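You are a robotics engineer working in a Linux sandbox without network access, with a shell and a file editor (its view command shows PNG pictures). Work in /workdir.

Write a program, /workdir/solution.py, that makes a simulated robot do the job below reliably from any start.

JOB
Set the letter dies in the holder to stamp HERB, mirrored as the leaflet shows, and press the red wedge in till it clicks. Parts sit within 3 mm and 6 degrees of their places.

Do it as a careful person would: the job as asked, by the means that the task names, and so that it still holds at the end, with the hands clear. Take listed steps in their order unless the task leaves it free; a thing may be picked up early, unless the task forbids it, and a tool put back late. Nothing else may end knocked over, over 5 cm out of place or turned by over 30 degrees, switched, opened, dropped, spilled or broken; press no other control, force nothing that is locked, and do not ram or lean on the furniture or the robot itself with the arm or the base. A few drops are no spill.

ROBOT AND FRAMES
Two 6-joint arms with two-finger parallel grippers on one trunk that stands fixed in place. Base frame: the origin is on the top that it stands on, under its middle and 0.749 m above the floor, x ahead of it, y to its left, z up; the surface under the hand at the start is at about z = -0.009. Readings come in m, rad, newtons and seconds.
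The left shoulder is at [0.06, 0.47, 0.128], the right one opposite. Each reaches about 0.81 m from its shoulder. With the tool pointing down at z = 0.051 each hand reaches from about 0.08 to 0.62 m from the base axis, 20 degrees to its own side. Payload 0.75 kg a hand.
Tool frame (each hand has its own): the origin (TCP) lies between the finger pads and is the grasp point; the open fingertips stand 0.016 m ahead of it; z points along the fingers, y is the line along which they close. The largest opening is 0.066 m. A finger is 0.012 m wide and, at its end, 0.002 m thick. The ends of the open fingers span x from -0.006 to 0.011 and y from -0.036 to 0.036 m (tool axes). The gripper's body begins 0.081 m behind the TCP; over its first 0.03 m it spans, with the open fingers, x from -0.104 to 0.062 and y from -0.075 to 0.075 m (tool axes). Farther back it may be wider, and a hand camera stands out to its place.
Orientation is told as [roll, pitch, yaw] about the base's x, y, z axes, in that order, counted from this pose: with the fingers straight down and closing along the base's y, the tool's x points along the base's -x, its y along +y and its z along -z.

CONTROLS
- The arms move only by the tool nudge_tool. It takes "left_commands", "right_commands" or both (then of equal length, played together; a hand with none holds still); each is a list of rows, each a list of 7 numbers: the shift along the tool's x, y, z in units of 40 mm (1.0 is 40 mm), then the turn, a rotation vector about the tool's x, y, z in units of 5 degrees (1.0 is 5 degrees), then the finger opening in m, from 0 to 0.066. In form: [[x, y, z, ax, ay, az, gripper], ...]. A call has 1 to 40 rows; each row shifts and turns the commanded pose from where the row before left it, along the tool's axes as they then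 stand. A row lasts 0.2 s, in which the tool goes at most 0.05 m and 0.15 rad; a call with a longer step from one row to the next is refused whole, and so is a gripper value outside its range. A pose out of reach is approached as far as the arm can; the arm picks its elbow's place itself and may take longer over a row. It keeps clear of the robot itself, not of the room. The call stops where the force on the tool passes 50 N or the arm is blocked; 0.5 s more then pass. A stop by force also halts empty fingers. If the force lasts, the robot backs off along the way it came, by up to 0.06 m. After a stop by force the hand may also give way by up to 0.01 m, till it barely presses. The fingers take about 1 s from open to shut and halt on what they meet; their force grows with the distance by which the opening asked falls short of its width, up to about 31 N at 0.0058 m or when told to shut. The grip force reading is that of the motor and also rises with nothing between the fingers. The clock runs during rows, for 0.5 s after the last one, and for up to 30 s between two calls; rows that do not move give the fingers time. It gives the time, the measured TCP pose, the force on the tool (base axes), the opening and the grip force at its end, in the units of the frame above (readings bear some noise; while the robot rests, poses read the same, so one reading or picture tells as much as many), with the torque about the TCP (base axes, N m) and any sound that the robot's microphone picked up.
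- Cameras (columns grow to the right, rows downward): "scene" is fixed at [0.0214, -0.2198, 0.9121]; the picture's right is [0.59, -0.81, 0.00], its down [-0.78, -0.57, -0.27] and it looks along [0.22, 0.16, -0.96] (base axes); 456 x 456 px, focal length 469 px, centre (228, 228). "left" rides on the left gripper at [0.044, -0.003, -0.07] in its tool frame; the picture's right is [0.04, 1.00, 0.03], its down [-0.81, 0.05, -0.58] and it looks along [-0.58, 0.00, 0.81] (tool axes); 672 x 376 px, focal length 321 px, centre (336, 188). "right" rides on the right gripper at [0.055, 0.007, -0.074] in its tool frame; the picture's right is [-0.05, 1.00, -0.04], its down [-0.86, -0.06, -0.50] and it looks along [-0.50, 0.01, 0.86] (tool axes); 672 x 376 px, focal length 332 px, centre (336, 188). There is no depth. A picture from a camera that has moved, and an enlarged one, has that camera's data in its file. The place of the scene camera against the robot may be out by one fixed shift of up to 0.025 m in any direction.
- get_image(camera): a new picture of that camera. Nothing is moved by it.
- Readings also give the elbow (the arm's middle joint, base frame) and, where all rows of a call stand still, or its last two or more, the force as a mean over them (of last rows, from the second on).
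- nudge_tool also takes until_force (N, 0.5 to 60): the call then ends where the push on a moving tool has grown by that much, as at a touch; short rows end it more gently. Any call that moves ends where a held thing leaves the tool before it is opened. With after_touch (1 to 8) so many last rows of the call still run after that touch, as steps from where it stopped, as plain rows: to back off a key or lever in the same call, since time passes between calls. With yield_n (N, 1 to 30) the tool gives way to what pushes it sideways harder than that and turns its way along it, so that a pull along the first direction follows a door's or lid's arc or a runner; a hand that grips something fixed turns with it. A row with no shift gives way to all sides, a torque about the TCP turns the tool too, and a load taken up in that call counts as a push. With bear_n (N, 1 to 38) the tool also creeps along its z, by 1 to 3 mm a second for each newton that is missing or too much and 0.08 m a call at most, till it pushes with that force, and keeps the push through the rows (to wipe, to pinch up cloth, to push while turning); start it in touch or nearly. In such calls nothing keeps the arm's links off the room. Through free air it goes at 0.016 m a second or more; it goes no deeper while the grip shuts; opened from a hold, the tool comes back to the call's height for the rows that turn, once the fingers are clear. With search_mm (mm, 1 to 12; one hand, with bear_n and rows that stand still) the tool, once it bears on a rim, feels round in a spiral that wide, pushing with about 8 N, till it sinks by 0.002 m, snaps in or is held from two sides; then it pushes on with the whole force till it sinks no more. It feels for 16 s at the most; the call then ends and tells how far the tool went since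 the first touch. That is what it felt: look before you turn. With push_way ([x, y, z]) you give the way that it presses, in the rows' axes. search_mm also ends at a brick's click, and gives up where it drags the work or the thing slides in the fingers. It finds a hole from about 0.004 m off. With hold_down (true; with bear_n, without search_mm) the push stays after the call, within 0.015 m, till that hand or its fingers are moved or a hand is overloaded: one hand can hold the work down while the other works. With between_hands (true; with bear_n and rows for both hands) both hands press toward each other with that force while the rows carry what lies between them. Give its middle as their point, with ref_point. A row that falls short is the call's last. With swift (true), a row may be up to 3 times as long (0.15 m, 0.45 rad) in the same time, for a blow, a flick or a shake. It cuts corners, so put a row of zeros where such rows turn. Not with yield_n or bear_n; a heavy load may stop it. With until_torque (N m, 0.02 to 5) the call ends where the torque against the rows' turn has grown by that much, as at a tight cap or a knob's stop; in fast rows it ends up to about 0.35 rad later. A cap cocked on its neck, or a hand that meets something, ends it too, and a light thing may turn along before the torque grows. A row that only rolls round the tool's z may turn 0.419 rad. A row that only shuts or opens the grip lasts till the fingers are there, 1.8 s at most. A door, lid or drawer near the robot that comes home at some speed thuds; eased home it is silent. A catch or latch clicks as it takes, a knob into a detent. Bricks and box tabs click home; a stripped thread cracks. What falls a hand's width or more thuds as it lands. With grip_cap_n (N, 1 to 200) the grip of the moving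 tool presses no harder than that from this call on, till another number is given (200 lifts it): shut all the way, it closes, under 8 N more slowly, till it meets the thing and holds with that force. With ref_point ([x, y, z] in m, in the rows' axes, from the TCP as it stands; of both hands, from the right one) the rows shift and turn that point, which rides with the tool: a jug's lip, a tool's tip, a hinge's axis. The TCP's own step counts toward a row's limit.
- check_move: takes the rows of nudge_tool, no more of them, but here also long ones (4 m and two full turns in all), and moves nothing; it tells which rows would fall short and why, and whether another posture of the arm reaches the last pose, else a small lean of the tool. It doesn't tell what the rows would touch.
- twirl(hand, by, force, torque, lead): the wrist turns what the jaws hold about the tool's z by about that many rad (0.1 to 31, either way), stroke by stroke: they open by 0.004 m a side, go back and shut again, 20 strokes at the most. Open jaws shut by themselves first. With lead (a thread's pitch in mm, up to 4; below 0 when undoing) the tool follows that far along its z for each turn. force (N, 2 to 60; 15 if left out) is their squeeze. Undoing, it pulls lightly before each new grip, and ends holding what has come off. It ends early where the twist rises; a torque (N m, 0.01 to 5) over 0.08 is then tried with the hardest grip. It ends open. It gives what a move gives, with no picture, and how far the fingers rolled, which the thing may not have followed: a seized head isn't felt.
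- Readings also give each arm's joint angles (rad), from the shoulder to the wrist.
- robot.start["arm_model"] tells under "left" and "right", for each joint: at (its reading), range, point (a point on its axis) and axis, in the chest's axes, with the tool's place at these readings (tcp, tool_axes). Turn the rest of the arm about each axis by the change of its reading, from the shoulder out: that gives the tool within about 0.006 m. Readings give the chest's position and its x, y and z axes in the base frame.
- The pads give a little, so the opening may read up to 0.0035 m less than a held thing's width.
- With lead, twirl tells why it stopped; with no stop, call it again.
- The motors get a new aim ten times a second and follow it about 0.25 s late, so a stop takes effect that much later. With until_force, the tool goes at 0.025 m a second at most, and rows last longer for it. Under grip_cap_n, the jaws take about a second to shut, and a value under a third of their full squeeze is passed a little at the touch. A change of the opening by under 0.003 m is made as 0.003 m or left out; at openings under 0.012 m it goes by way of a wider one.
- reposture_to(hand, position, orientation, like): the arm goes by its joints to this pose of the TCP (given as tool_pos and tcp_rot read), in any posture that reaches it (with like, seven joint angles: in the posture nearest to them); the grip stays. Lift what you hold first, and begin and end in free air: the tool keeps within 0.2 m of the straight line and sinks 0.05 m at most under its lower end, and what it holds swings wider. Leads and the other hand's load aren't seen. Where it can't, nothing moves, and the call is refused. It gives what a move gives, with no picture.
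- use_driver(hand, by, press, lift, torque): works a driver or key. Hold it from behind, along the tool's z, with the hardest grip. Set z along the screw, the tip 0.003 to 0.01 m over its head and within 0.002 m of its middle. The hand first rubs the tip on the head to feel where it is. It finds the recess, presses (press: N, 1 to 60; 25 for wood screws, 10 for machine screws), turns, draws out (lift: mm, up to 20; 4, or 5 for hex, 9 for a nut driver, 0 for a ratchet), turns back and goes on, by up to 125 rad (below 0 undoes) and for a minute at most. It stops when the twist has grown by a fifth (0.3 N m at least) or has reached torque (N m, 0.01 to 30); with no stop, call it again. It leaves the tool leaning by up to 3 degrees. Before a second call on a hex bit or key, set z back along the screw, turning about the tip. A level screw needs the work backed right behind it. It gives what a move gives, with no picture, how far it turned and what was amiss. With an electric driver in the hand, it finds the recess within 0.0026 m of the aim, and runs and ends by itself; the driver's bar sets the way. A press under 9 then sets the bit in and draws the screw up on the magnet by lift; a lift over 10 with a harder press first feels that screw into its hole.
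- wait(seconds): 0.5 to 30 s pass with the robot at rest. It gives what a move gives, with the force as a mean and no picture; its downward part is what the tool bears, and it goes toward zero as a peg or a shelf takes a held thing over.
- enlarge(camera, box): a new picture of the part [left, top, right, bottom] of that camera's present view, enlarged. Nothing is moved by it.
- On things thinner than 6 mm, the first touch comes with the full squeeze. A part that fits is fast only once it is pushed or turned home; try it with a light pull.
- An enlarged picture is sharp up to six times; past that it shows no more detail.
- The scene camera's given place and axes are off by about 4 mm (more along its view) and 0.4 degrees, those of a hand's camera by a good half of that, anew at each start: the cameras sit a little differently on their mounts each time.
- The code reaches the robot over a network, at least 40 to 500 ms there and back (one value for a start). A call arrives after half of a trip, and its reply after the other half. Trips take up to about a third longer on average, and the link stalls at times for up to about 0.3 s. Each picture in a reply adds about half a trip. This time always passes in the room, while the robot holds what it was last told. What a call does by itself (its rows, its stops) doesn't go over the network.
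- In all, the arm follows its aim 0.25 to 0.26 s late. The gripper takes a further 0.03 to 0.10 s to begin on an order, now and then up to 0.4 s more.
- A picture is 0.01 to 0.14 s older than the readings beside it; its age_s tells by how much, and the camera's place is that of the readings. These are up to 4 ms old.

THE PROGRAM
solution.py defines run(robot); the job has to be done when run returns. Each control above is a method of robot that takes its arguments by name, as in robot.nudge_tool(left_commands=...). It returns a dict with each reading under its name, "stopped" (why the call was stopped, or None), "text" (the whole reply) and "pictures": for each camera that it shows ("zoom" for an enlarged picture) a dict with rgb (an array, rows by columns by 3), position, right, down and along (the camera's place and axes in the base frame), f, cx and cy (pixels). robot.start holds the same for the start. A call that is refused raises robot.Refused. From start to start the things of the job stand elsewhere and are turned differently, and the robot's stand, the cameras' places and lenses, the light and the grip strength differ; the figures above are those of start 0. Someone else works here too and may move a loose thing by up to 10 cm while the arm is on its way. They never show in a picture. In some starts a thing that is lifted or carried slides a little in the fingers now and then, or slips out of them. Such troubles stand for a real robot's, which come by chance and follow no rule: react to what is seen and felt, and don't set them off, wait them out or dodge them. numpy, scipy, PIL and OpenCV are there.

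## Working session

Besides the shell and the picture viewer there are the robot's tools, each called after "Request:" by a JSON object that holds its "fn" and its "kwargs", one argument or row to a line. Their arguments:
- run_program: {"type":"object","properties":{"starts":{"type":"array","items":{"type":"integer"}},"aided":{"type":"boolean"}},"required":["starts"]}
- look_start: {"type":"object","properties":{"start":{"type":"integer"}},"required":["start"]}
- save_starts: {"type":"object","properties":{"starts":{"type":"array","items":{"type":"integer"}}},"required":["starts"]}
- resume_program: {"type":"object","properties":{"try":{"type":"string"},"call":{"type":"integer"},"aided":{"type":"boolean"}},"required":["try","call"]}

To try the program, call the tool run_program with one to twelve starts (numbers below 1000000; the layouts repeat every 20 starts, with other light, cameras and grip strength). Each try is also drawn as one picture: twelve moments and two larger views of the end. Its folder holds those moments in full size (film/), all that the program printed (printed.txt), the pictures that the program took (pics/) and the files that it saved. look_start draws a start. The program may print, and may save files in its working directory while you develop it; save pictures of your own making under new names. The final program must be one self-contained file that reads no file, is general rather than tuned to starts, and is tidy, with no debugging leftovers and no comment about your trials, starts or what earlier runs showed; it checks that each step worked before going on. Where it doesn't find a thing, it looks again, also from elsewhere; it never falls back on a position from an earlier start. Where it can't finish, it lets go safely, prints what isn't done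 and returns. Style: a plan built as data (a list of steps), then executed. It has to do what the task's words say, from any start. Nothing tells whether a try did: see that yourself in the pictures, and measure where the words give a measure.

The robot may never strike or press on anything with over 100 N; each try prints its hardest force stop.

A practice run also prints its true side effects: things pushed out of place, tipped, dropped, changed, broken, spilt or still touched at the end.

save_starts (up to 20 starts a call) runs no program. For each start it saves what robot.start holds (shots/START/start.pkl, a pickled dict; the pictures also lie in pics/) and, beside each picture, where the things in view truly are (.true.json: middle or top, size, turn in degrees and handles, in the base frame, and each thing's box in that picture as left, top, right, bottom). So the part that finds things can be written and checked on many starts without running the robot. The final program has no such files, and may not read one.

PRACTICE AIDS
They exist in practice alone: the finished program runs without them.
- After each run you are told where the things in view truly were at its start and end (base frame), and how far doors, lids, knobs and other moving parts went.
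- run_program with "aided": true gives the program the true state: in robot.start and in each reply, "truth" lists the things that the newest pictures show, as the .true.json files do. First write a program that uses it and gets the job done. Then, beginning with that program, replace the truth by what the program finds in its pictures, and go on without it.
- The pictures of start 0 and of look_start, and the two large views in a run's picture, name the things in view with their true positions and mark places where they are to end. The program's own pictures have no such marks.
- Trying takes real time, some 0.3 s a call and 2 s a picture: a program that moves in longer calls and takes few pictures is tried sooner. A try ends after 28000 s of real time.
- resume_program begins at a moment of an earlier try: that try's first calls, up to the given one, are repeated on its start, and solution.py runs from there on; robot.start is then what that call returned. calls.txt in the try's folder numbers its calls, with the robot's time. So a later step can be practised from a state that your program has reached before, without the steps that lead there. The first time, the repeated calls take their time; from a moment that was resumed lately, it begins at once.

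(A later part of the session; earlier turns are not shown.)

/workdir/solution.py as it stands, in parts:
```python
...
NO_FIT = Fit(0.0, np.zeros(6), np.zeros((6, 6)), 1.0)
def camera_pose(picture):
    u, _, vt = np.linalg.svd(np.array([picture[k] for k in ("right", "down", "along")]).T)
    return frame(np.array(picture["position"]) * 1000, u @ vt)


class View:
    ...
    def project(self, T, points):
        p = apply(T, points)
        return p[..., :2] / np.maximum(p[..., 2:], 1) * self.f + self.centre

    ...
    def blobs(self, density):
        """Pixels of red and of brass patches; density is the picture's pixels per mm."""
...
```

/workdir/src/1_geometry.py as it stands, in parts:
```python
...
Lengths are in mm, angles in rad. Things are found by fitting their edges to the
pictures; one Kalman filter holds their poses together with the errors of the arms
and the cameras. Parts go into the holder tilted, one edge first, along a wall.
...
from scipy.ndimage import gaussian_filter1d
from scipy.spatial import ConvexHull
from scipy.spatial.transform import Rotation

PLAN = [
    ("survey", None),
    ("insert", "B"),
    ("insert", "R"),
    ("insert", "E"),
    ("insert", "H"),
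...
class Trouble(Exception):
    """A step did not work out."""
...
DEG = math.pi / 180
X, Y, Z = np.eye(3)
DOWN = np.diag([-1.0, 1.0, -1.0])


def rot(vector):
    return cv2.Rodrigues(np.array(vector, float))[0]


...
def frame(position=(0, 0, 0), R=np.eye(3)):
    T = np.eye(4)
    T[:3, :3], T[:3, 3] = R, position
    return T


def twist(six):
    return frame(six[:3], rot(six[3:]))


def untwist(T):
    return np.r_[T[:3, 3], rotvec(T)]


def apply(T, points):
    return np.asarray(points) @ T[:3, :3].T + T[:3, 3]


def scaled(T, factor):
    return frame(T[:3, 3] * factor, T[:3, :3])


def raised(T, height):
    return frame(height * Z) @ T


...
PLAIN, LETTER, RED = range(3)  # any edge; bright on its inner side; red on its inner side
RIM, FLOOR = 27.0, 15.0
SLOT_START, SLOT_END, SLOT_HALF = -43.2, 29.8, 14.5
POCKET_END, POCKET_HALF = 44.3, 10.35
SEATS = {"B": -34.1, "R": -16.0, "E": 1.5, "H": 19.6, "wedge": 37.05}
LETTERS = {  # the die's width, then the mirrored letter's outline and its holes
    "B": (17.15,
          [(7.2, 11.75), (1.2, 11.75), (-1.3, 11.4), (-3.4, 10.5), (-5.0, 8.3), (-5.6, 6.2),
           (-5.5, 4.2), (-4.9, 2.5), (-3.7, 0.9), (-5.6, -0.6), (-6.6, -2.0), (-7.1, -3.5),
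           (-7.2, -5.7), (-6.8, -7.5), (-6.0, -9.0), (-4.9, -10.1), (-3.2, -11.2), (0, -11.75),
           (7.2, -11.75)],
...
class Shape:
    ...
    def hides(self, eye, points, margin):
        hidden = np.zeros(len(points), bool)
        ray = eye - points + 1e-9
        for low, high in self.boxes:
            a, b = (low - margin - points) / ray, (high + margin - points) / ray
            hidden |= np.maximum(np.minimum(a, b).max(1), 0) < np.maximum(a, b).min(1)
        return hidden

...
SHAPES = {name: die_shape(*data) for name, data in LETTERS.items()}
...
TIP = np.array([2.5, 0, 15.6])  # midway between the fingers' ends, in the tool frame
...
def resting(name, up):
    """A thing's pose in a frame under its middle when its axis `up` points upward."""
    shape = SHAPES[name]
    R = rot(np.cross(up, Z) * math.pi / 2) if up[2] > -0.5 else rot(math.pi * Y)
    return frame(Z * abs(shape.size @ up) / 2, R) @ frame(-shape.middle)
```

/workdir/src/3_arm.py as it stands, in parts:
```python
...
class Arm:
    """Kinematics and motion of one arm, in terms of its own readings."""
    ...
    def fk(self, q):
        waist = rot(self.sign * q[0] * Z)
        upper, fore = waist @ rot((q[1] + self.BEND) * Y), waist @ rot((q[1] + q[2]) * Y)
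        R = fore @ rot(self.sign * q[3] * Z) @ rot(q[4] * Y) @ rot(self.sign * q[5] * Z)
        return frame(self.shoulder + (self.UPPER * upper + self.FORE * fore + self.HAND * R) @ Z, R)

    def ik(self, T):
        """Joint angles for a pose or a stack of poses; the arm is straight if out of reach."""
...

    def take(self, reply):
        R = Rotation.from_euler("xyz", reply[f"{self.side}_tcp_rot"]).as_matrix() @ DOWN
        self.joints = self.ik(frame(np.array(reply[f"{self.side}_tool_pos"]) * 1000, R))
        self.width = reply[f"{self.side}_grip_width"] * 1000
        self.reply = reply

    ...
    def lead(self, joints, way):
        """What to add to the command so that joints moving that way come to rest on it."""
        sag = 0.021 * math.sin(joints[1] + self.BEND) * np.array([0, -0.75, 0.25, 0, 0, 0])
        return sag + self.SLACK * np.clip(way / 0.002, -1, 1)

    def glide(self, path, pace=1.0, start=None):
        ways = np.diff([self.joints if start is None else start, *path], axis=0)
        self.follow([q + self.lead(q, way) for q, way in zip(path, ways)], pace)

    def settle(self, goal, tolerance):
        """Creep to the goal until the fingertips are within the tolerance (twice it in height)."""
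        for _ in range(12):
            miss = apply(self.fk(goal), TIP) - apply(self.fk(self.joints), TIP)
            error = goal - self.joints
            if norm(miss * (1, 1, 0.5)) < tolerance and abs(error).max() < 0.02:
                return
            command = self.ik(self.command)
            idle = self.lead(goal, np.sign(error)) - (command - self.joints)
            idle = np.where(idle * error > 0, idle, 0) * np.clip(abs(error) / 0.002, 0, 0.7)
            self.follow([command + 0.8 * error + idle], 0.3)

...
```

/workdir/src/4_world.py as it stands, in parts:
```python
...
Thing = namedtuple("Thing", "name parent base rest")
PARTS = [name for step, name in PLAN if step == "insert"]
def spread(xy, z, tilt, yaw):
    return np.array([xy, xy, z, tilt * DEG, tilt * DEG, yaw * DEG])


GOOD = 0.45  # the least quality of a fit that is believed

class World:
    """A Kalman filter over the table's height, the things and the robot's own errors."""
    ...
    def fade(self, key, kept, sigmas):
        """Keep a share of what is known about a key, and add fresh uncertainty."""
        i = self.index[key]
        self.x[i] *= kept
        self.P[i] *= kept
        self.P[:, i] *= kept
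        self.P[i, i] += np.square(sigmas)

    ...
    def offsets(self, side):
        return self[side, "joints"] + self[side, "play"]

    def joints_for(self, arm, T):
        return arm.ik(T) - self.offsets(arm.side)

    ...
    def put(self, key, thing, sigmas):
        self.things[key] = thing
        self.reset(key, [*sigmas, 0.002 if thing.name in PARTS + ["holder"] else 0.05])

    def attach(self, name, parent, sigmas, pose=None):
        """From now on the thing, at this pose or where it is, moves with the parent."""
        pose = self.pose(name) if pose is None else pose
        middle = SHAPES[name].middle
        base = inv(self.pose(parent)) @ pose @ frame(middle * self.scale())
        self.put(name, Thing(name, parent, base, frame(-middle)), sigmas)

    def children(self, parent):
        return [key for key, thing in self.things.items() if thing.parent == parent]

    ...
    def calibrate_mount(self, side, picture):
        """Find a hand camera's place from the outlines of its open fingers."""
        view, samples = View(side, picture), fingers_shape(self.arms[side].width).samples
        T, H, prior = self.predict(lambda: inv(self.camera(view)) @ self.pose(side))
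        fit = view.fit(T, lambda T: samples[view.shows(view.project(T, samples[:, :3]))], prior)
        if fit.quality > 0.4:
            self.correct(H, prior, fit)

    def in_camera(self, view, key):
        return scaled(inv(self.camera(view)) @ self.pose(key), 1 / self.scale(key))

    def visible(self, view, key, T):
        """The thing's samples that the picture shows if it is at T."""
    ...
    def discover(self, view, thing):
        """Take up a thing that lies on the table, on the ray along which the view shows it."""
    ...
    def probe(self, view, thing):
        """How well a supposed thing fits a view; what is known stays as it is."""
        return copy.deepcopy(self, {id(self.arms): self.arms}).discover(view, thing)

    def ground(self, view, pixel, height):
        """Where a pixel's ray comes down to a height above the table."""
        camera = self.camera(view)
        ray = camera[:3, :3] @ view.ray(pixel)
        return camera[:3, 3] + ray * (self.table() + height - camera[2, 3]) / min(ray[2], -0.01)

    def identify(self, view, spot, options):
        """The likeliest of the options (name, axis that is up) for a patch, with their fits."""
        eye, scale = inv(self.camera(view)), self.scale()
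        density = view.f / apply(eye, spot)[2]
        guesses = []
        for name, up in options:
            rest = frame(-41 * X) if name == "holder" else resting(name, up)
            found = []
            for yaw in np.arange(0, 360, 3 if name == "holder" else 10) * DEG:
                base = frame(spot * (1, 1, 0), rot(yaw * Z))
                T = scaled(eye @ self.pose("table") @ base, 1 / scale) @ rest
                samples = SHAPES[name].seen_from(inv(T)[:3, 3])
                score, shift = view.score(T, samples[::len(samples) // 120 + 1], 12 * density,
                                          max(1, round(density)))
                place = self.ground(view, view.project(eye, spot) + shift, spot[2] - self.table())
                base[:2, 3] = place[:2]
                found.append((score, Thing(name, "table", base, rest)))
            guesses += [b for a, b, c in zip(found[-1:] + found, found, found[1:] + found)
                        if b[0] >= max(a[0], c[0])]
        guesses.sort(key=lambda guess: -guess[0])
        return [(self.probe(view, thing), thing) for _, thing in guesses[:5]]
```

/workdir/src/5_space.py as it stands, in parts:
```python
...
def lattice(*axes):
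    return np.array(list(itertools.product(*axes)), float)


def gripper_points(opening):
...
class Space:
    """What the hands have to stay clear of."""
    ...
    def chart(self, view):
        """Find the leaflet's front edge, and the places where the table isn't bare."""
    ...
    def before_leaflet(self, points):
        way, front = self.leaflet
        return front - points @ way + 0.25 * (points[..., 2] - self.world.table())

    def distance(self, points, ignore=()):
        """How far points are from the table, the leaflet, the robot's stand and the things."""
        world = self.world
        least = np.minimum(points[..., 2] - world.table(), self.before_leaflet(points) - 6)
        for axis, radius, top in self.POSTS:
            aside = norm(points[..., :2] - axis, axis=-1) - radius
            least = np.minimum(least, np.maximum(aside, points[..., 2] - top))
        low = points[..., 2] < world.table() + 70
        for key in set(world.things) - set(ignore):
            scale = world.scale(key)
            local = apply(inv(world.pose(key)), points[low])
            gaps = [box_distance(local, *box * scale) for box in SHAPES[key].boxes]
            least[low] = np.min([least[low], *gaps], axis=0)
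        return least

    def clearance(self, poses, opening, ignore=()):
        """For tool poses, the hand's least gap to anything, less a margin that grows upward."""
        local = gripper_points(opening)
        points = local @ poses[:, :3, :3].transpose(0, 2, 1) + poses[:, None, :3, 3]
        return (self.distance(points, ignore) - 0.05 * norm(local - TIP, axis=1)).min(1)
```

View /workdir/pics/a.png

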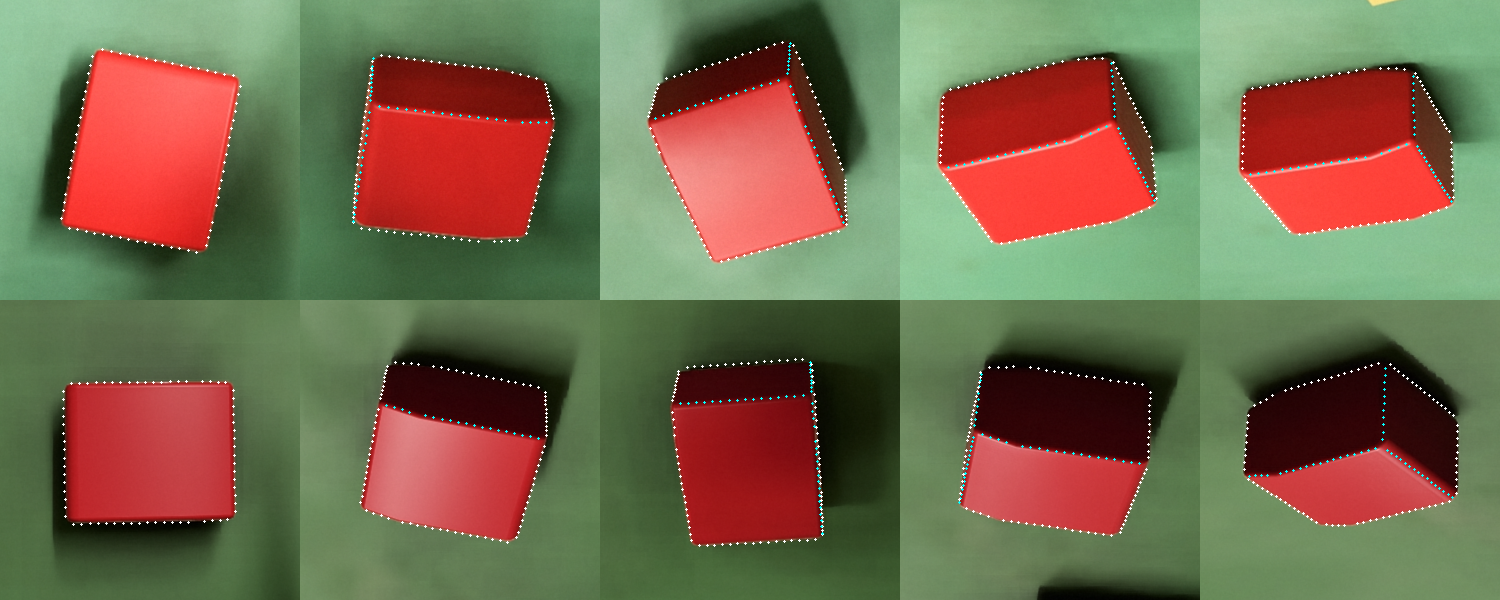

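```bash
cd /workdir && python - <<'E'
s=open('/workdir/src/3_arm.py').read()
a=s.index("    def glide(");b=s.index("    def settle(")
s=s[:a]+'''    def glide(self, path, pace=1.0):
        """Take up the slack where the path begins, then move along it."""
        ways = np.diff(path, axis=0)
        self.follow([q + self.lead(q, way) for q, way in zip(path, [ways[0], *ways])], pace)

'''+s[b:]
open('/workdir/src/3_arm.py','w').write(s)
s=open('/workdir/src/4_world.py').read()
s=s.replace("GOOD = 0.45  # the least quality of a fit that is believed","GOOD, SURE = 0.55, 0.72  # the least quality of a fit to follow a thing, and to tell what it is")
s=s.replace('''        return [(self.probe(view, thing), thing) for _, thing in guesses[:5]]''','''        return max(((self.probe(view, thing).quality, thing) for _, thing in guesses[:5]),
                   key=lambda result: result[0])''').replace("for a patch, with their fits.","for a patch, and its quality.")
s=s.replace('''    def children(''','''    def loosen(self, key, sigmas):
        self.fade(key, 1, [*sigmas, 0])

    def children(''')
open('/workdir/src/4_world.py','w').write(s)
E
cat > src/6_planner.py <<'E'
# ---------------------------------------------------------------- choosing grasps

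Grasp = namedtuple("Grasp", "arm pose span")  # the tool's pose in the part's frame
JAW_ROOM = 13.0


class Planner:
    """Finds the cheapest chain of grasps and set-downs that brings a part to its seat."""

    REGRASP = 1.5

    def __init__(self, world, space):
        self.world, self.space = world, space

    def grasps(self, name):
        scale, found = self.world.scale(), []
        for across, pitch in itertools.product((Y, -Y, X, -X), np.arange(-180, 180, 15) * DEG):
            ahead = rot(pitch * across) @ -Z
            R = np.c_[np.cross(across, ahead), across, ahead]
            high = np.clip(1.5 * math.cos(pitch), -1, 1)
            tip = (12.3 + 4.3 * high) * Z + 1.5 * abs(across[1]) * (math.cos(pitch) > 0.9) * X
            found += [Grasp(arm, frame(tip * scale - R @ TIP, R),
                            abs(SHAPES[name].size @ across) * scale)
                      for arm in self.world.arms.values()]
        return found

    def strain(self, arm, poses):
        """How awkward tool poses are for an arm; infinite where it can't take them."""
        joints = self.world.joints_for(arm, poses)
        room = arm.room(joints)
        cost = (4 * np.maximum(1.05 - joints[:, 2], 0) ** 2 + 4 * np.maximum(0.2 - room, 0)
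                + np.arccos(-poses[:, 2, 2].clip(-1, 1)) ** 2 + 0.03 * abs(joints[:, 5]))
        return np.where(room > 0.03, cost, math.inf)

    def costs(self, name, poses, grasps):
        """The cost of each grasp (columns) on the part at each of the poses (rows)."""
        table = np.full((len(poses), len(grasps)), math.inf)
        for column, (arm, grip, span) in enumerate(grasps):
            tools = np.array(poses) @ grip
            rows = np.flatnonzero(tools[:, 2, 2] < -0.55)
            if len(rows):
                tools = tools[rows]
                strain = np.mean([self.strain(arm, T) for T in
                                  (tools, raised(tools, 25), tools @ frame(-40 * Z))], axis=0)
                gap = self.space.clearance(tools, span + JAW_ROOM, [name])
                table[rows, column] = np.where(gap > -0.5, strain + 1 / (gap + 0.6), math.inf)
                table[rows, column] += 3 * self.space.over_clutter(tools)
        return table

    def seat(self, name):
        return self.world.pose("holder") @ scaled(frame((SEATS[name], 0, FLOOR)), self.world.scale())

    def seat_costs(self, name, grasps):
        """Fingers that close along the row of dies can't set a part into it."""
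        seats = [raised(self.seat(name), 1) @ turn for turn in symmetries(name)]
        along = np.array([abs(grasp.pose[1, 1]) < 0.7 for grasp in grasps])
        return np.where(along, math.inf, self.costs(name, seats, grasps))

    def stations(self, name):
        """Ways for the part to lie on bare spots of the table, and the cost onward from each."""
        up = nearest_axis(self.world.pose(name)[2, :3])
        faces = {tuple(up), tuple(Z)} | ({tuple(X)} if up[2] < 0 else set())
        things = [Thing(name, "table", frame(spot, rot(yaw * DEG * Z)), resting(name, np.array(up)))
                  for spot in self.space.bare_spots(name) for yaw in range(0, 360, 30)
                  for up in faces]
        poses = [self.world.pose("table") @ thing.base @ scaled(thing.rest, self.world.scale())
                 for thing in things]
        grasps = self.grasps(name)
        table, onward = self.costs(name, poses, grasps), self.seat_costs(name, grasps).min(0)
        for _ in range(3):
            lying = (table + onward).min(1) + self.REGRASP
            onward = np.minimum(onward, (table + lying[:, None]).min(0))
        return things, poses, lying, onward

    def choose_grasp(self, name):
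        grasps = self.grasps(name)
        here = self.costs(name, [self.world.pose(name)], grasps)[0]
        total = here + self.seat_costs(name, grasps).min(0)
        if total.min() >= here.min() + self.REGRASP:
            total = here + self.stations(name)[3]
        if total.min() == math.inf:
            raise Trouble(f"there is no way to take hold of {name}")
        return grasps[total.argmin()]

    def choose_target(self, name, grasp):
        """Where the held part goes next: its pose there, and how it lies unless that is its seat."""
        direct = self.seat_costs(name, [grasp])[:, 0]
        if direct.min() > self.REGRASP:
            things, poses, lying, _ = self.stations(name)
            total = self.costs(name, poses, [grasp])[:, 0] + np.minimum(lying, 1000)
            if total.min() < direct.min():
                return poses[total.argmin()], things[total.argmin()]
            if direct.min() == math.inf:
                raise Trouble(f"there is no place to set {name} down")
        return self.seat(name) @ symmetries(name)[direct.argmin()], None


E
cat >> src/1_geometry.py <<'E'
def symmetries(name):
    """The turns after which a part looks the same."""
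    return [frame(R=rot(turn * math.pi * Z)) for turn in range(2 if name in ("H", "wedge") else 1)]


def nearest_axis(way):
    return max(AXES, key=lambda axis: axis @ way)


E
python - <<'E'
s=open('/workdir/src/1_geometry.py').read()
s=s.replace("X, Y, Z = np.eye(3)\n","X, Y, Z = np.eye(3)\nAXES = [Z, X, -X, Y, -Y, -Z]\n")
open('/workdir/src/1_geometry.py','w').write(s)
s=open('/workdir/src/5_space.py').read().rstrip()+'''

    def unknown(self):
        """The clutter that no known thing accounts for, as a tree of places."""
        return KDTree(self.clutter[:, :2])

    def explain_clutter(self, view):
        """Drop the clutter that is only a known thing, as this view saw it."""
        eye, world = self.world.camera(view)[:3, 3], self.world
        for key in world.things:
            M = scaled(inv(world.pose(key)), 1 / world.scale())
            points = apply(M, self.clutter / world.scale())
            self.clutter = self.clutter[~SHAPES[key].hides(apply(M, eye / world.scale()), points, 22)]

    def crowding(self, points, radius):
        return self.unknown().query_ball_point(points[..., :2], radius, return_length=True)

    def over_clutter(self, poses):
        """Whether the hand's body comes down near something unknown."""
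        local = gripper_points(0)
        points = local[local[:, 2] < -60] @ poses[:, :3, :3].transpose(0, 2, 1) + poses[:, None, :3, 3]
        low = points[..., 2] < self.world.table() + 55
        low[low] = self.crowding(points[low], 25) > 20
        return low.any(1)

    def bare_spots(self, name):
        """A few roomy places on the table, spread out between the arms."""
        spots = lattice(range(120, 420, 15), range(-300, 301, 15), [self.world.table() + 12])
        room = self.distance(spots, [name], table=False)
        worth = np.minimum(room, 55) - 0.3 * self.crowding(spots, 45) - 0.02 * abs(spots[:, 1])
        worth[room < 35] -= 100
        chosen = []
        for spot in spots[np.argsort(-worth)] * (1, 1, 0):
            if all(norm(spot - other) > 60 for other in chosen):
                chosen.append(spot)
        return chosen[:10]


'''
s=s.replace('''    def distance(self, points, ignore=()):
        """How far points are from the table, the leaflet, the robot's stand and the things."""
        world = self.world
        least = np.minimum(points[..., 2] - world.table(), self.before_leaflet(points) - 6)
''','''    def distance(self, points, ignore=()):
        """How far points are from the leaflet, the robot's stand and the things."""
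        world, least = self.world, self.before_leaflet(points) - 6
''').replace(", table=False","").replace('''        return (self.distance(points, ignore) - 0.05''','''        gaps = np.minimum(self.distance(points, ignore), points[..., 2] - self.world.table())
        return (gaps - 0.05''')
a=s.index("    def unknown(");b=s.index("    def explain_clutter")
s=(s[:a]+s[b:]).replace("        return self.unknown().query","        tree = KDTree(self.clutter[:, :2])\n        return tree.query")
open('/workdir/src/5_space.py','w').write(s)
s=open('/workdir/src/1_geometry.py').read()
s=s.replace("import ConvexHull\n","import ConvexHull, KDTree\n")
open('/workdir/src/1_geometry.py','w').write(s)
E
cat > src/7_job.py <<'E'
# ---------------------------------------------------------------- moving and looking

class Body:
    """Moves the hands by their true poses, and keeps the world up to date by looking."""

    def __init__(self, robot):
        self.robot = robot
        self.arms = {side: Arm(robot, side) for side in ("right", "left")}
        self.world = World(self.arms)
        self.space = Space(self.world)
        self.planner = Planner(self.world, self.space)
        self.parked = set()

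    def route(self, arm, goal, height, bend):
        """Joint angles along a level way from over the hand to over the goal."""
        def at(tip, R):
            lean = np.cross(Z, arm.shoulder - tip)
            for angle in np.arange(0, 40, 2) * DEG:
                T = frame(tip, rot(angle * lean / norm(lean)) @ R) @ frame(-TIP)
                if arm.ik(T)[2] > arm.LOWEST[2]:
                    break
            return arm.ik(T)

        ends = (self.world.pose(arm.side), goal)
        a, b = (np.maximum(apply(T, TIP), (-1e3, -1e3, height)) for T in ends)
        first, last = at(a, ends[0][:3, :3]), at(b, ends[1][:3, :3])
        first[5] = np.unwrap([arm.joints[5], first[5]])[1]
        aside = bend * ((240, -120 * arm.sign, 0) - (a + b) * (0.5, 0.5, 0))
        path = []
        for t in np.linspace(0, 1, int(max(norm(b - a) / 28, abs(last - first).max() / 0.2)) + 3):
            between = first + t * (last - first)
            tip = a + t * (b - a) + math.sin(math.pi * t) * aside
            path.append([*at(tip, arm.fk(between)[:3, :3])[:5], between[5]])
        return np.array(path)

    def travel(self, arm, goal):
        """Go up, across and down to a pose in free air."""
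        if self.world.joints_for(arm, goal)[2] < arm.LOWEST[2] - 0.1:
            raise Trouble(f"the {arm.side} arm doesn't reach")
        routes = []
        for height, bend in itertools.product((85, 150), (0, 0.5, 1)):
            path = self.route(arm, goal, self.world.table() + height, bend)
            gaps = self.space.clearance(np.array([arm.fk(q) for q in path]), arm.opening,
                                        self.world.children(arm.side))
            routes.append((gaps.min(), path - self.world.offsets(arm.side)))
            if gaps.min() > min(20, gaps[0] - 2, gaps[-1] - 2):
                break
        self.parked.discard(arm)
        path = max(routes, key=lambda route: route[0])[1]
        arm.glide([arm.joints, *path, self.world.joints_for(arm, goal)])

    def go(self, arm, goal):
        """Travel, with the other arm out of the way."""
        self.park(*(other for other in self.arms.values() if other is not arm))
        self.travel(arm, goal)

    def park(self, *arms):
        for arm in arms:
            if arm not in self.parked:
                self.travel(arm, frame((280, -470 * arm.sign, 220), DOWN))
                self.parked.add(arm)

    def move(self, arm, goal, tolerance=None):
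        """A short, straight and slow move."""
        joints = self.world.joints_for(arm, goal)
        arm.glide([arm.joints, joints], 0.2)
        if tolerance:
            arm.settle(joints, tolerance)

    def picture(self, camera):
        return self.world.view(camera, self.robot.get_image(camera=camera)["pictures"][camera])

    def close_up(self, view, point, radius):
        """An enlarged picture of what a view shows around a point."""
        eye = inv(self.world.camera(view))
        share = np.clip(radius * view.f / apply(eye, point)[2] / view.size[1], 1 / 12, 0.5)
        middle = np.clip(view.project(eye, point), share * view.size, (1 - share) * view.size)
        box = np.rint([*(middle - share * view.size), *(middle + share * view.size)]).tolist()
        reply = self.robot.enlarge(camera=view.camera, box=box)
        return self.world.view(view.camera, reply["pictures"]["zoom"])

    def vantages(self, arm, point, distance, headings, elevations):
        """Tool poses from which the hand's camera looks at a point, each with its cost."""
        start = self.robot.start
        mount = inv(arm.pose_in(start)) @ camera_pose(start["pictures"][arm.side])
        tilt = math.acos(mount[2, 2]) - 8 * DEG
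        poses = np.array([frame(point, rot(heading * Z) @ rot((tilt + up) * Y - math.pi / 2 * Y) @ DOWN)
                          @ frame(-mount[:3, 3] - distance * rot(-tilt * Y) @ Z)
                          for heading in headings for up in elevations])
        costs = self.planner.strain(arm, poses) + 3 * self.space.over_clutter(poses)
        costs[self.space.clearance(poses, 66) < 25] = math.inf
        return [(costs[i], arm, poses[i]) for i in np.argsort(costs) if costs[i] < math.inf]

    def view_from(self, arm, pose):
        arm.opening = 66
        self.go(arm, pose)
        return self.picture(arm.side)

    def scan(self, view, faces):
        """Identify the patches in a view that no known thing accounts for."""
        world, found = self.world, []
        centre = world.ground(view, view.centre, 0)
        for kind, pixel in view.blobs(view.f / norm(centre - world.camera(view)[:3, 3])):
            spot = world.ground(view, pixel, 20 if kind == LETTER else 14)
            if 0 < spot[0] < 600 and abs(spot[1]) < 480 and self.space.distance(spot[None]) > 6:
                if kind == RED:
                    options = [("holder", Z)] + [("wedge", up) for up in (X, Y, Z)]
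                else:
                    options = [(name, up) for name in LETTERS for up in faces
                               if up[2] > 0 or name in PARTS and name not in world.things]
                if any(name not in world.things for name, _ in options):
                    zoom = self.close_up(view, spot, 110 if kind == RED else 60)
                    found.append((*world.identify(zoom, spot, options), zoom))
        camera = world.camera(view)
        for quality, thing, zoom in sorted(found, key=lambda result: -result[0]):
            pixel = view.project(inv(camera), apply(thing.base, (world.table() + 14) * Z))
            spot = world.ground(view, pixel, 14)
            if quality > SURE and thing.name not in world.things and self.space.distance(spot[None]) > 0:
                world.discover(zoom, thing._replace(base=frame(spot * (1, 1, 0), thing.base[:3, :3])))

    def overviews(self):
        """Views of the whole table: the scene camera's first, then the hands' from above."""
        self.park(*self.arms.values())
        yield self.picture("scene")
        for x, y in ((260, 150), (330, 20), (160, 40), (220, 300)):
            for arm in self.arms.values():
                poses = self.vantages(arm, (x, -y * arm.sign, self.world.table()), 340,
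                                      np.arange(0, 360, 30) * DEG, np.array([60, 70, 80]) * DEG)
                if poses:
                    yield self.view_from(*poses[0][1:])

    def find(self, names):
        """Look for things, upright at first, until all are found."""
        for faces in ([Z], AXES):
            for view in self.overviews() if set(names) - set(self.world.things) else ():
                self.follow(view, self.world.children("table"))
                self.scan(view, faces)
                if set(names) <= set(self.world.things):
                    return
        if set(names) - set(self.world.things):
            raise Trouble("not found: " + ", ".join(n for n in names if n not in self.world.things))

    def follow(self, view, keys):
        for key in sorted(keys, key=lambda key: key != "holder"):
            self.world.observe(view, key)

    def check(self, view, key, sigmas, least=GOOD):
        """Measure a thing afresh, and with more leeway if need be. Whether it is there."""
        for leeway in (1, 5):
            self.world.loosen(key, leeway * sigmas)
            if self.world.observe(view, key, least).quality > least:
                return True
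        return False

    def require(self, view, key, least=GOOD):
        """Measure a thing on the table; forget it if it has gone."""
        if not self.check(view, key, spread(1, 0.2, 0.1, 1), least):
            self.world.forget(key)
            raise Trouble(f"{key} is not where it was seen")


# ---------------------------------------------------------------- the job

class Job(Body):
    """The steps of the plan."""

    ROLL = 11 * DEG

    def survey(self, _):
        world = self.world
        for side in self.arms:
            world.calibrate_mount(side, self.robot.start["pictures"][side])
        self.park(*self.arms.values())
        scene = self.picture("scene")
        self.space.chart(scene)
        self.find(["holder"] + PARTS)
        zoom = self.close_up(scene, world.middle("holder"), 130)
        for arm in self.arms.values():
            for headings, distance in ((range(0, 180, 30), 240), (range(180, 360, 30), 190)):
                poses = self.vantages(arm, world.middle("holder"), distance,
                                      np.array(headings) * DEG, np.arange(40, 81, 10) * DEG)
                if poses:
                    self.follow(self.view_from(*poses[0][1:]), ["holder", *world.things])
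        self.space.chart(scene)
        self.space.explain_clutter(scene)

    def insert(self, name):
        for _ in range(5):
            self.find(["holder", name])
            arm = self.pick(name)
            grip = inv(self.world.pose(name)) @ self.world.pose(arm.side)
            pose, lying = self.planner.choose_target(name, Grasp(arm, grip, arm.width))
            if lying is None:
                return self.set_in(arm, name, pose)
            self.set_down(arm, pose, lying)
        raise Trouble(f"{name} doesn't get to the holder")

    def orient_wedge(self):
        """Tell the lying wedge's tapered foot from its head, by looking at it from the sides."""
        world, margin = self.world, 0.0
        across = world.pose("wedge")[:3, 1]
        poses = [min((pose for arm in self.arms.values() for pose in self.vantages(
            arm, world.middle("wedge"), 170, math.atan2(across[1], across[0])
            + np.array([turn - 15, turn, turn + 15]) * DEG, np.array([30, 40]) * DEG)),
            key=lambda pose: pose[0], default=None) for turn in (-20, 20, 160, 200)]
        for _, arm, pose in sorted(filter(None, poses), key=lambda pose: pose[0]):
            zoom = self.close_up(self.view_from(arm, pose), world.middle("wedge"), 26)
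            self.require(zoom, "wedge", 0.3)
            seen = world.lying("wedge")
            flipped = seen._replace(rest=seen.rest @ frame(2 * SHAPES["wedge"].middle, DOWN))
            margin += world.probe(zoom, seen).quality - world.probe(zoom, flipped).quality
            if margin < 0:
                world.discover(zoom, flipped)
                margin = -margin
            if margin > 0.15:
                break
        self.oriented = world.things["wedge"]

    def pick(self, name):
        world = self.world
        if name == "wedge" and world.things[name] is not self.oriented:
            self.orient_wedge()
        arm, grip, span = self.planner.choose_grasp(name)
        arm.opening = span + JAW_ROOM
        self.go(arm, world.pose(name) @ grip @ frame(-45 * Z))
        self.require(self.close_up(self.picture(arm.side), world.middle(name), 40), name, SURE)
        self.move(arm, world.pose(name) @ grip @ frame(-18 * Z), 2)
        self.check(self.picture(arm.side), name, spread(0.5, 0.3, 0.1, 0.5))
        self.move(arm, world.pose(name) @ grip, 0.7)
        arm.grip(span - 7)
        if abs(arm.width - span + 1.5) > 3:
            raise Trouble(f"the fingers missed {name}")
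        world.attach(name, arm.side, spread(1, 1, 2, 2))
        self.move(arm, raised(world.pose(arm.side), 25))
        self.check_hold(self.picture(arm.side), name)
        return arm

    def check_hold(self, view, name):
        if not self.check(view, name, spread(0.6, 0.6, 1.5, 1)):
            raise Trouble(f"{name} is not in the fingers as it should be")

    def tool_for(self, arm, name, pose):
        """The tool's pose that puts the held part at a pose."""
        return pose @ inv(self.world.pose(name)) @ self.world.pose(arm.side)

    def let_go(self, arm):
        arm.follow([arm.joints + arm.lead(arm.joints, np.zeros(6))], 0.2)
        arm.grip(arm.width + JAW_ROOM)

    def set_down(self, arm, pose, lying):
        world, name = self.world, lying.name
        self.go(arm, self.tool_for(arm, name, raised(pose, 35)))
        view = self.picture(arm.side)
        self.follow(view, world.children("table"))
        self.check_hold(view, name)
        self.move(arm, self.tool_for(arm, name, raised(pose, -1)), 1.5)
        self.let_go(arm)
        world.put(name, lying, spread(2, 0.1, 0.2, 3))
        self.oriented = lying
        self.move(arm, world.pose(arm.side) @ frame(-35 * Z))

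    def look_at_holder(self, arm):
        view = self.picture(arm.side)
        self.require(view, "holder")
        for name in self.world.children("holder"):
            self.world.loosen(name, spread(0.3, 0.1, 0.3, 0.5))
            self.world.observe(view, name)
        for name in self.world.children(arm.side):
            self.check_hold(view, name)
        return view

    def set_in(self, arm, name, seat):
        world, scale = self.world, self.world.scale()
        turn = inv(self.planner.seat(name)) @ seat
        half = SHAPES[name].size * scale / 2
        wall_at = (POCKET_HALF if name == "wedge" else SLOT_HALF) * scale

        def aim(wall, x, off_wall, depth, roll):
            edge = frame((x, wall * (wall_at - off_wall), RIM * scale - depth), rot(-wall * roll * X))
            pose = world.pose("holder") @ edge @ frame(-wall * half[1] * Y) @ turn
            return self.tool_for(arm, name, pose)

        def slide(*stops):
            arm.glide([world.joints_for(arm, aim(wall, *stop)) for stop in stops], 0.15)

        home = SEATS[name] * scale
        wall = min((1, -1), key=lambda wall: self.planner.strain(
            arm, aim(wall, home, 3, -24, self.ROLL)[None])[0])
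        self.go(arm, aim(wall, home + 5, 3, -26, self.ROLL))
        self.look_at_holder(arm)
        home = self.row_end(name) + half[0]
        self.move(arm, aim(wall, home + 4, 3, -5, self.ROLL), 1)
        self.look_at_holder(arm)
        end = (POCKET_END if name == "wedge" else SLOT_END) * scale - half[0]
        entry = min(home + 3, (home + end) / 2 - 0.3)
        self.move(arm, aim(wall, entry, 3, -3, self.ROLL), 0.6)
        slide((entry, 3, -3, self.ROLL), (entry, 2.5, 3, self.ROLL))
        slide((entry, 2.5, 3, self.ROLL), (entry, -1, 3, self.ROLL))
        slide((entry, -1, 3, self.ROLL), (entry, -1, 4, self.ROLL / 2), (entry, -1, 5, 0))
        slide((entry, -1, 5, 0), (entry, 0.3, 10, 0))
        slide((entry, 0.3, 10, 0), (home - 0.5, 0.4, 10.5, 0))
        self.look_at_holder(arm)
        self.let_go(arm)
        world.attach(name, "holder", spread(1, 1.5, 2, 2), self.planner.seat(name))
        self.move(arm, world.pose(arm.side) @ frame(-40 * Z))
        self.look_at_holder(arm)

    def in_holder(self, name):
        return inv(self.world.pose("holder")) @ self.world.pose(name)

    def row_end(self, name):
        """Where, along the holder, the parts before this one end."""
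        scale, before = self.world.scale(), PARTS[:PARTS.index(name)]
        packed = (SLOT_START + sum(SHAPES[other].size[0] for other in before)) * scale
        if not before:
            return packed
        side = apply(self.in_holder(before[-1]), SHAPES[before[-1]].size * (0.5, 0, 0.7) * scale)
        return max(packed, side[0])

    def press(self, name):
        world = self.world
        options = [(arm, frame(((SEATS[name] + 1.5) * world.scale(), 0, 0), rot(yaw * Z) @ DOWN))
                   for arm in self.arms.values() for yaw in (0, math.pi)]
        top = apply(self.in_holder(name), 2 * SHAPES[name].middle * world.scale())[2]

        def aim(option, height):
            return world.pose("holder") @ raised(option[1], top + height) @ frame(-TIP)

        option = min(options, key=lambda o: self.planner.strain(o[0], aim(o, 20)[None])[0])
        arm = option[0]
        self.go(arm, aim(option, 25))
        arm.grip(4)
        self.look_at_holder(arm)
        self.move(arm, aim(option, 3), 0.7)
        for force in (10, 20, 30, 38):
            arm.send([arm.command] * 10, bear_n=force)
            arm.command = arm.fk(arm.joints)
            self.picture(arm.side)
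            if "click" in arm.reply["text"]:
                break
        self.move(arm, raised(world.pose(arm.side), 30))

    def inspect(self, _):
        self.park(*self.arms.values())


def run(robot):
    job = Job(robot)
    job.oriented = None
    for step, name in PLAN:
        getattr(job, step)(name)
E
python - <<'E'
s=open('/workdir/src/3_arm.py').read()
a=s.index("    def take(");b=s.index("        self.width = reply")
s=s[:a]+'''    def pose_in(self, reply):
        R = Rotation.from_euler("xyz", reply[f"{self.side}_tcp_rot"]).as_matrix() @ DOWN
        return frame(np.array(reply[f"{self.side}_tool_pos"]) * 1000, R)

    def take(self, reply):
        self.joints = self.ik(self.pose_in(reply))
'''+s[b:]
open('/workdir/src/3_arm.py','w').write(s)
s=open('/workdir/src/4_world.py').read()
s=s.replace('''    def children(''','''    def forget(self, key):
        for gone in self.children(key) + [key]:
            del self.things[gone]

    def lying(self, name):
        """A thing on the table as it is now believed to lie."""
        thing = self.things[name]
        return thing._replace(base=thing.base @ twist(self[name][:6] * (1, 1, 0, 0, 0, 1)))

    def children(''')
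open('/workdir/src/4_world.py','w').write(s)
E
cat > dev/wrap.py <<'E'

# ---- dev wrapper
import pickle,traceback,time,inspect as _insp
np.set_printoptions(precision=1,suppress=True,linewidth=200,floatmode='fixed')
_TN={n:f'letter {n.lower()} die' for n in 'BREHASL'};_TN.update(wedge='locking wedge',holder='die holder')
_L=dict(calls=[],moves=[],fits=[]);_S=dict(n=0,truth={},job=None)
class _Proxy:
    def __init__(s,r): s.r=r;s.start=r.start;s.Refused=r.Refused;_L['start']=r.start
    def __getattr__(s,k):
        def f(**kw):
            _S['n']+=1;o=getattr(s.r,k)(**kw);_L['calls'].append((k,kw,o))
            if k!='nudge_tool': _S['truth']={t['name']:t for t in o.get('truth') or []}
            else:
                extra=[l for l in o['text'].split('\n') if not l.startswith(('left_','right_','time_s','chest'))]
                if extra: print('   TEXT',_S['n'],extra)
            return o
        return f
def _who(): return [f.function for f in _insp.stack(0) if f.function in vars(Job) or f.function in vars(Body) or f.function in('settle','grip','slide')][:3]
def _six(T): return untwist(T)/[1,1,1,DEG,DEG,DEG]
def _rel(w,n):
    T=inv(_S['job'].planner.seat(n))@w.pose(n)
    return min((_six(T@t) for t in symmetries(n)),key=lambda v:norm(v[3:]))
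_send=Arm.send
def send(s,poses,**k):
    q0=s.joints
    try: return _send(s,poses,**k)
    finally:
        w=_S['job'].world;held=w.children(s.side);who=_who()
        _L['moves'].append((_S['n'],s.side,who,q0,[s.ik(T) for T in poses],s.joints,s.reply[s.side+'_ft_force']))
        print(_S['n'],s.side[0],'<'.join(who),len(poses),'F',np.array(s.reply[s.side+'_ft_force']),'w%.1f'%s.width,k or '',(held[0],) if held else '',_rel(w,held[0]) if held and 'holder' in w.things else apply(w.pose(s.side),TIP))
Arm.send=send
_obs=World.observe
def observe(w,view,key,*a,**k):
    if w is not _S['job'].world: return _obs(w,view,key,*a,**k)
    T0=w.in_camera(view,key);f=_obs(w,view,key,*a,**k)
    if f is not NO_FIT:
        T=w.in_camera(view,key);_L['fits'].append((_S['n'],key,f.quality,T0@twist(f.change),w.visible(view,key,T0@twist(f.change))))
        t=_S['truth'].get(_TN[key]);h=_S['truth'].get('die holder');ex=''
        if key in PARTS and w.things[key].parent!='table' and 'holder' in w.things:
            ex=f'rel{_rel(w,key)}'
            if t and h: ex+=f" TRUE mid{rot(-h['yaw']*DEG*Z)@(np.array(t['centre'])-h['centre'])*1000-np.array([SEATS[key],0,FLOOR-13.5+SHAPES[key].size[2]/2])*w.scale()} {(t['yaw']-h['yaw']+180)%360-180} {t['tilt']}"
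        print('  ',_S['n'],'fit',view.camera[0],key,'%.2f'%f.quality,_six(twist(f.change)),ex)
    return f
World.observe=observe
def _trace(cls,name,show=lambda r:''):
    o=getattr(cls,name)
    def f(s,*a,**k):
        if cls is not World and cls is not Planner: print('>>',name,[x for x in a if isinstance(x,(str,list)) and name!='scan'])
        try: r=o(s,*a,**k)
        except Trouble as e: print('!! TROUBLE in',name,e);raise
        if show(r): print('  =',name,show(r))
        return r
    setattr(cls,name,f)
for _n in('survey','insert','pick','set_down','set_in','press','inspect','orient_wedge'): _trace(Job,_n)
_trace(Body,'scan')
_trace(World,'identify',lambda r:f'{r[1].name} {r[0]:.2f} {r[1].base[:2,3]} up{r[1].rest[2,:3]}')
_trace(Planner,'choose_grasp',lambda g:f'{g.arm.side} y{g.pose[:3,1]} z{g.pose[:3,2]}')
_trace(Planner,'choose_target',lambda r:f'{"seat" if r[1] is None else "table"} {r[0][:3,3]} up{r[0][2,:3]}')
_init=Job.__init__
def init(s,r): _S['job']=s;_init(s,r)
Job.__init__=init
_run=run
def run(robot):
    t=time.process_time()
    try: _run(_Proxy(robot))
    except Exception: print(traceback.format_exc())
    w=_S['job'].world
    print('cpu',round(time.process_time()-t),'scale %.3f'%w.scale(),[w[h,'joints']/DEG for h in w.arms])
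    pickle.dump(_L,open('data.pkl','wb'))
E
cat > mk.sh <<'E'
cd /workdir; if [ "$1" = final ]; then cat src/[1-9]*.py > solution.py; else cat src/[1-9]*.py dev/wrap.py $1 > solution.py; fi; python -c "import ast;ast.parse(open('/workdir/solution.py').read())"; wc -l solution.py
E
python - <<'E'
s=open('/workdir/dev/wrap.py').read()
s=s.replace("_L=dict(","_LOG=open('log.txt','w');_print=print\ndef print(*a): _print(*a,file=_LOG,flush=True)\n_L=dict(")
open('/workdir/dev/wrap.py','w').write(s)
E
sh mk.sh
```

```text
1381 solution.py
```

Request:
{"fn": "run_program", "kwargs": {
  "starts": [5],
  "aided": true
}}

```text
start 5: the program ran to its end; ended at 408 s after 238 calls; force stops 0; side effects: st wedge is still touched; picture: runs/009_start5/film.png
truly, at the start (base frame, m): letter b die middle [0.323, 0.08, 0.011], turned 152.0 degrees; letter r die middle [0.303, -0.16, 0.011], turned -59.0 degrees; letter e die middle [0.246, -0.115, 0.011], turned 54.0 degrees; letter h die middle [0.115, -0.116, 0.011], turned -79.0 degrees; locking wedge middle [0.391, -0.155, 0.004], turned 115.0 degrees; die holder middle [0.24, 0.054, 0.011], turned -67.0 degrees; leaflet middle [0.569, -0.002, 0.12], turned -90.0 degrees; letter s die middle [0.276, 0.209, 0.011], turned 88.0 degrees; letter l die middle [0.32, -0.213, 0.011], turned -99.0 degrees; letter a die middle [0.204, 0.186, 0.011], turned -91.0 degrees; herb soap bar middle [0.399, 0.411, 0.015], turned -21.0 degrees
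truly, at the end (base frame, m): letter b die middle [0.226, 0.086, 0.027], turned -68.0 degrees; letter r die middle [0.234, 0.069, 0.027], turned -68.0 degrees; letter e die middle [0.241, 0.053, 0.027], turned -68.0 degrees; letter h die middle [0.248, 0.033, 0.034], turned -61.0 degrees; locking wedge middle [0.255, 0.014, 0.07], turned -67.0 degrees; die holder middle [0.24, 0.054, 0.011], turned -67.0 degrees; letter a die middle [0.204, 0.186, 0.011], turned -91.0 degrees; letter s die middle [0.276, 0.209, 0.011], turned 88.0 degrees; letter l die middle [0.32, -0.213, 0.011], turned -99.0 degrees; herb soap bar middle [0.399, 0.411, 0.015], turned -21.0 degrees; leaflet middle [0.569, -0.002, 0.12], turned -90.0 degrees
```

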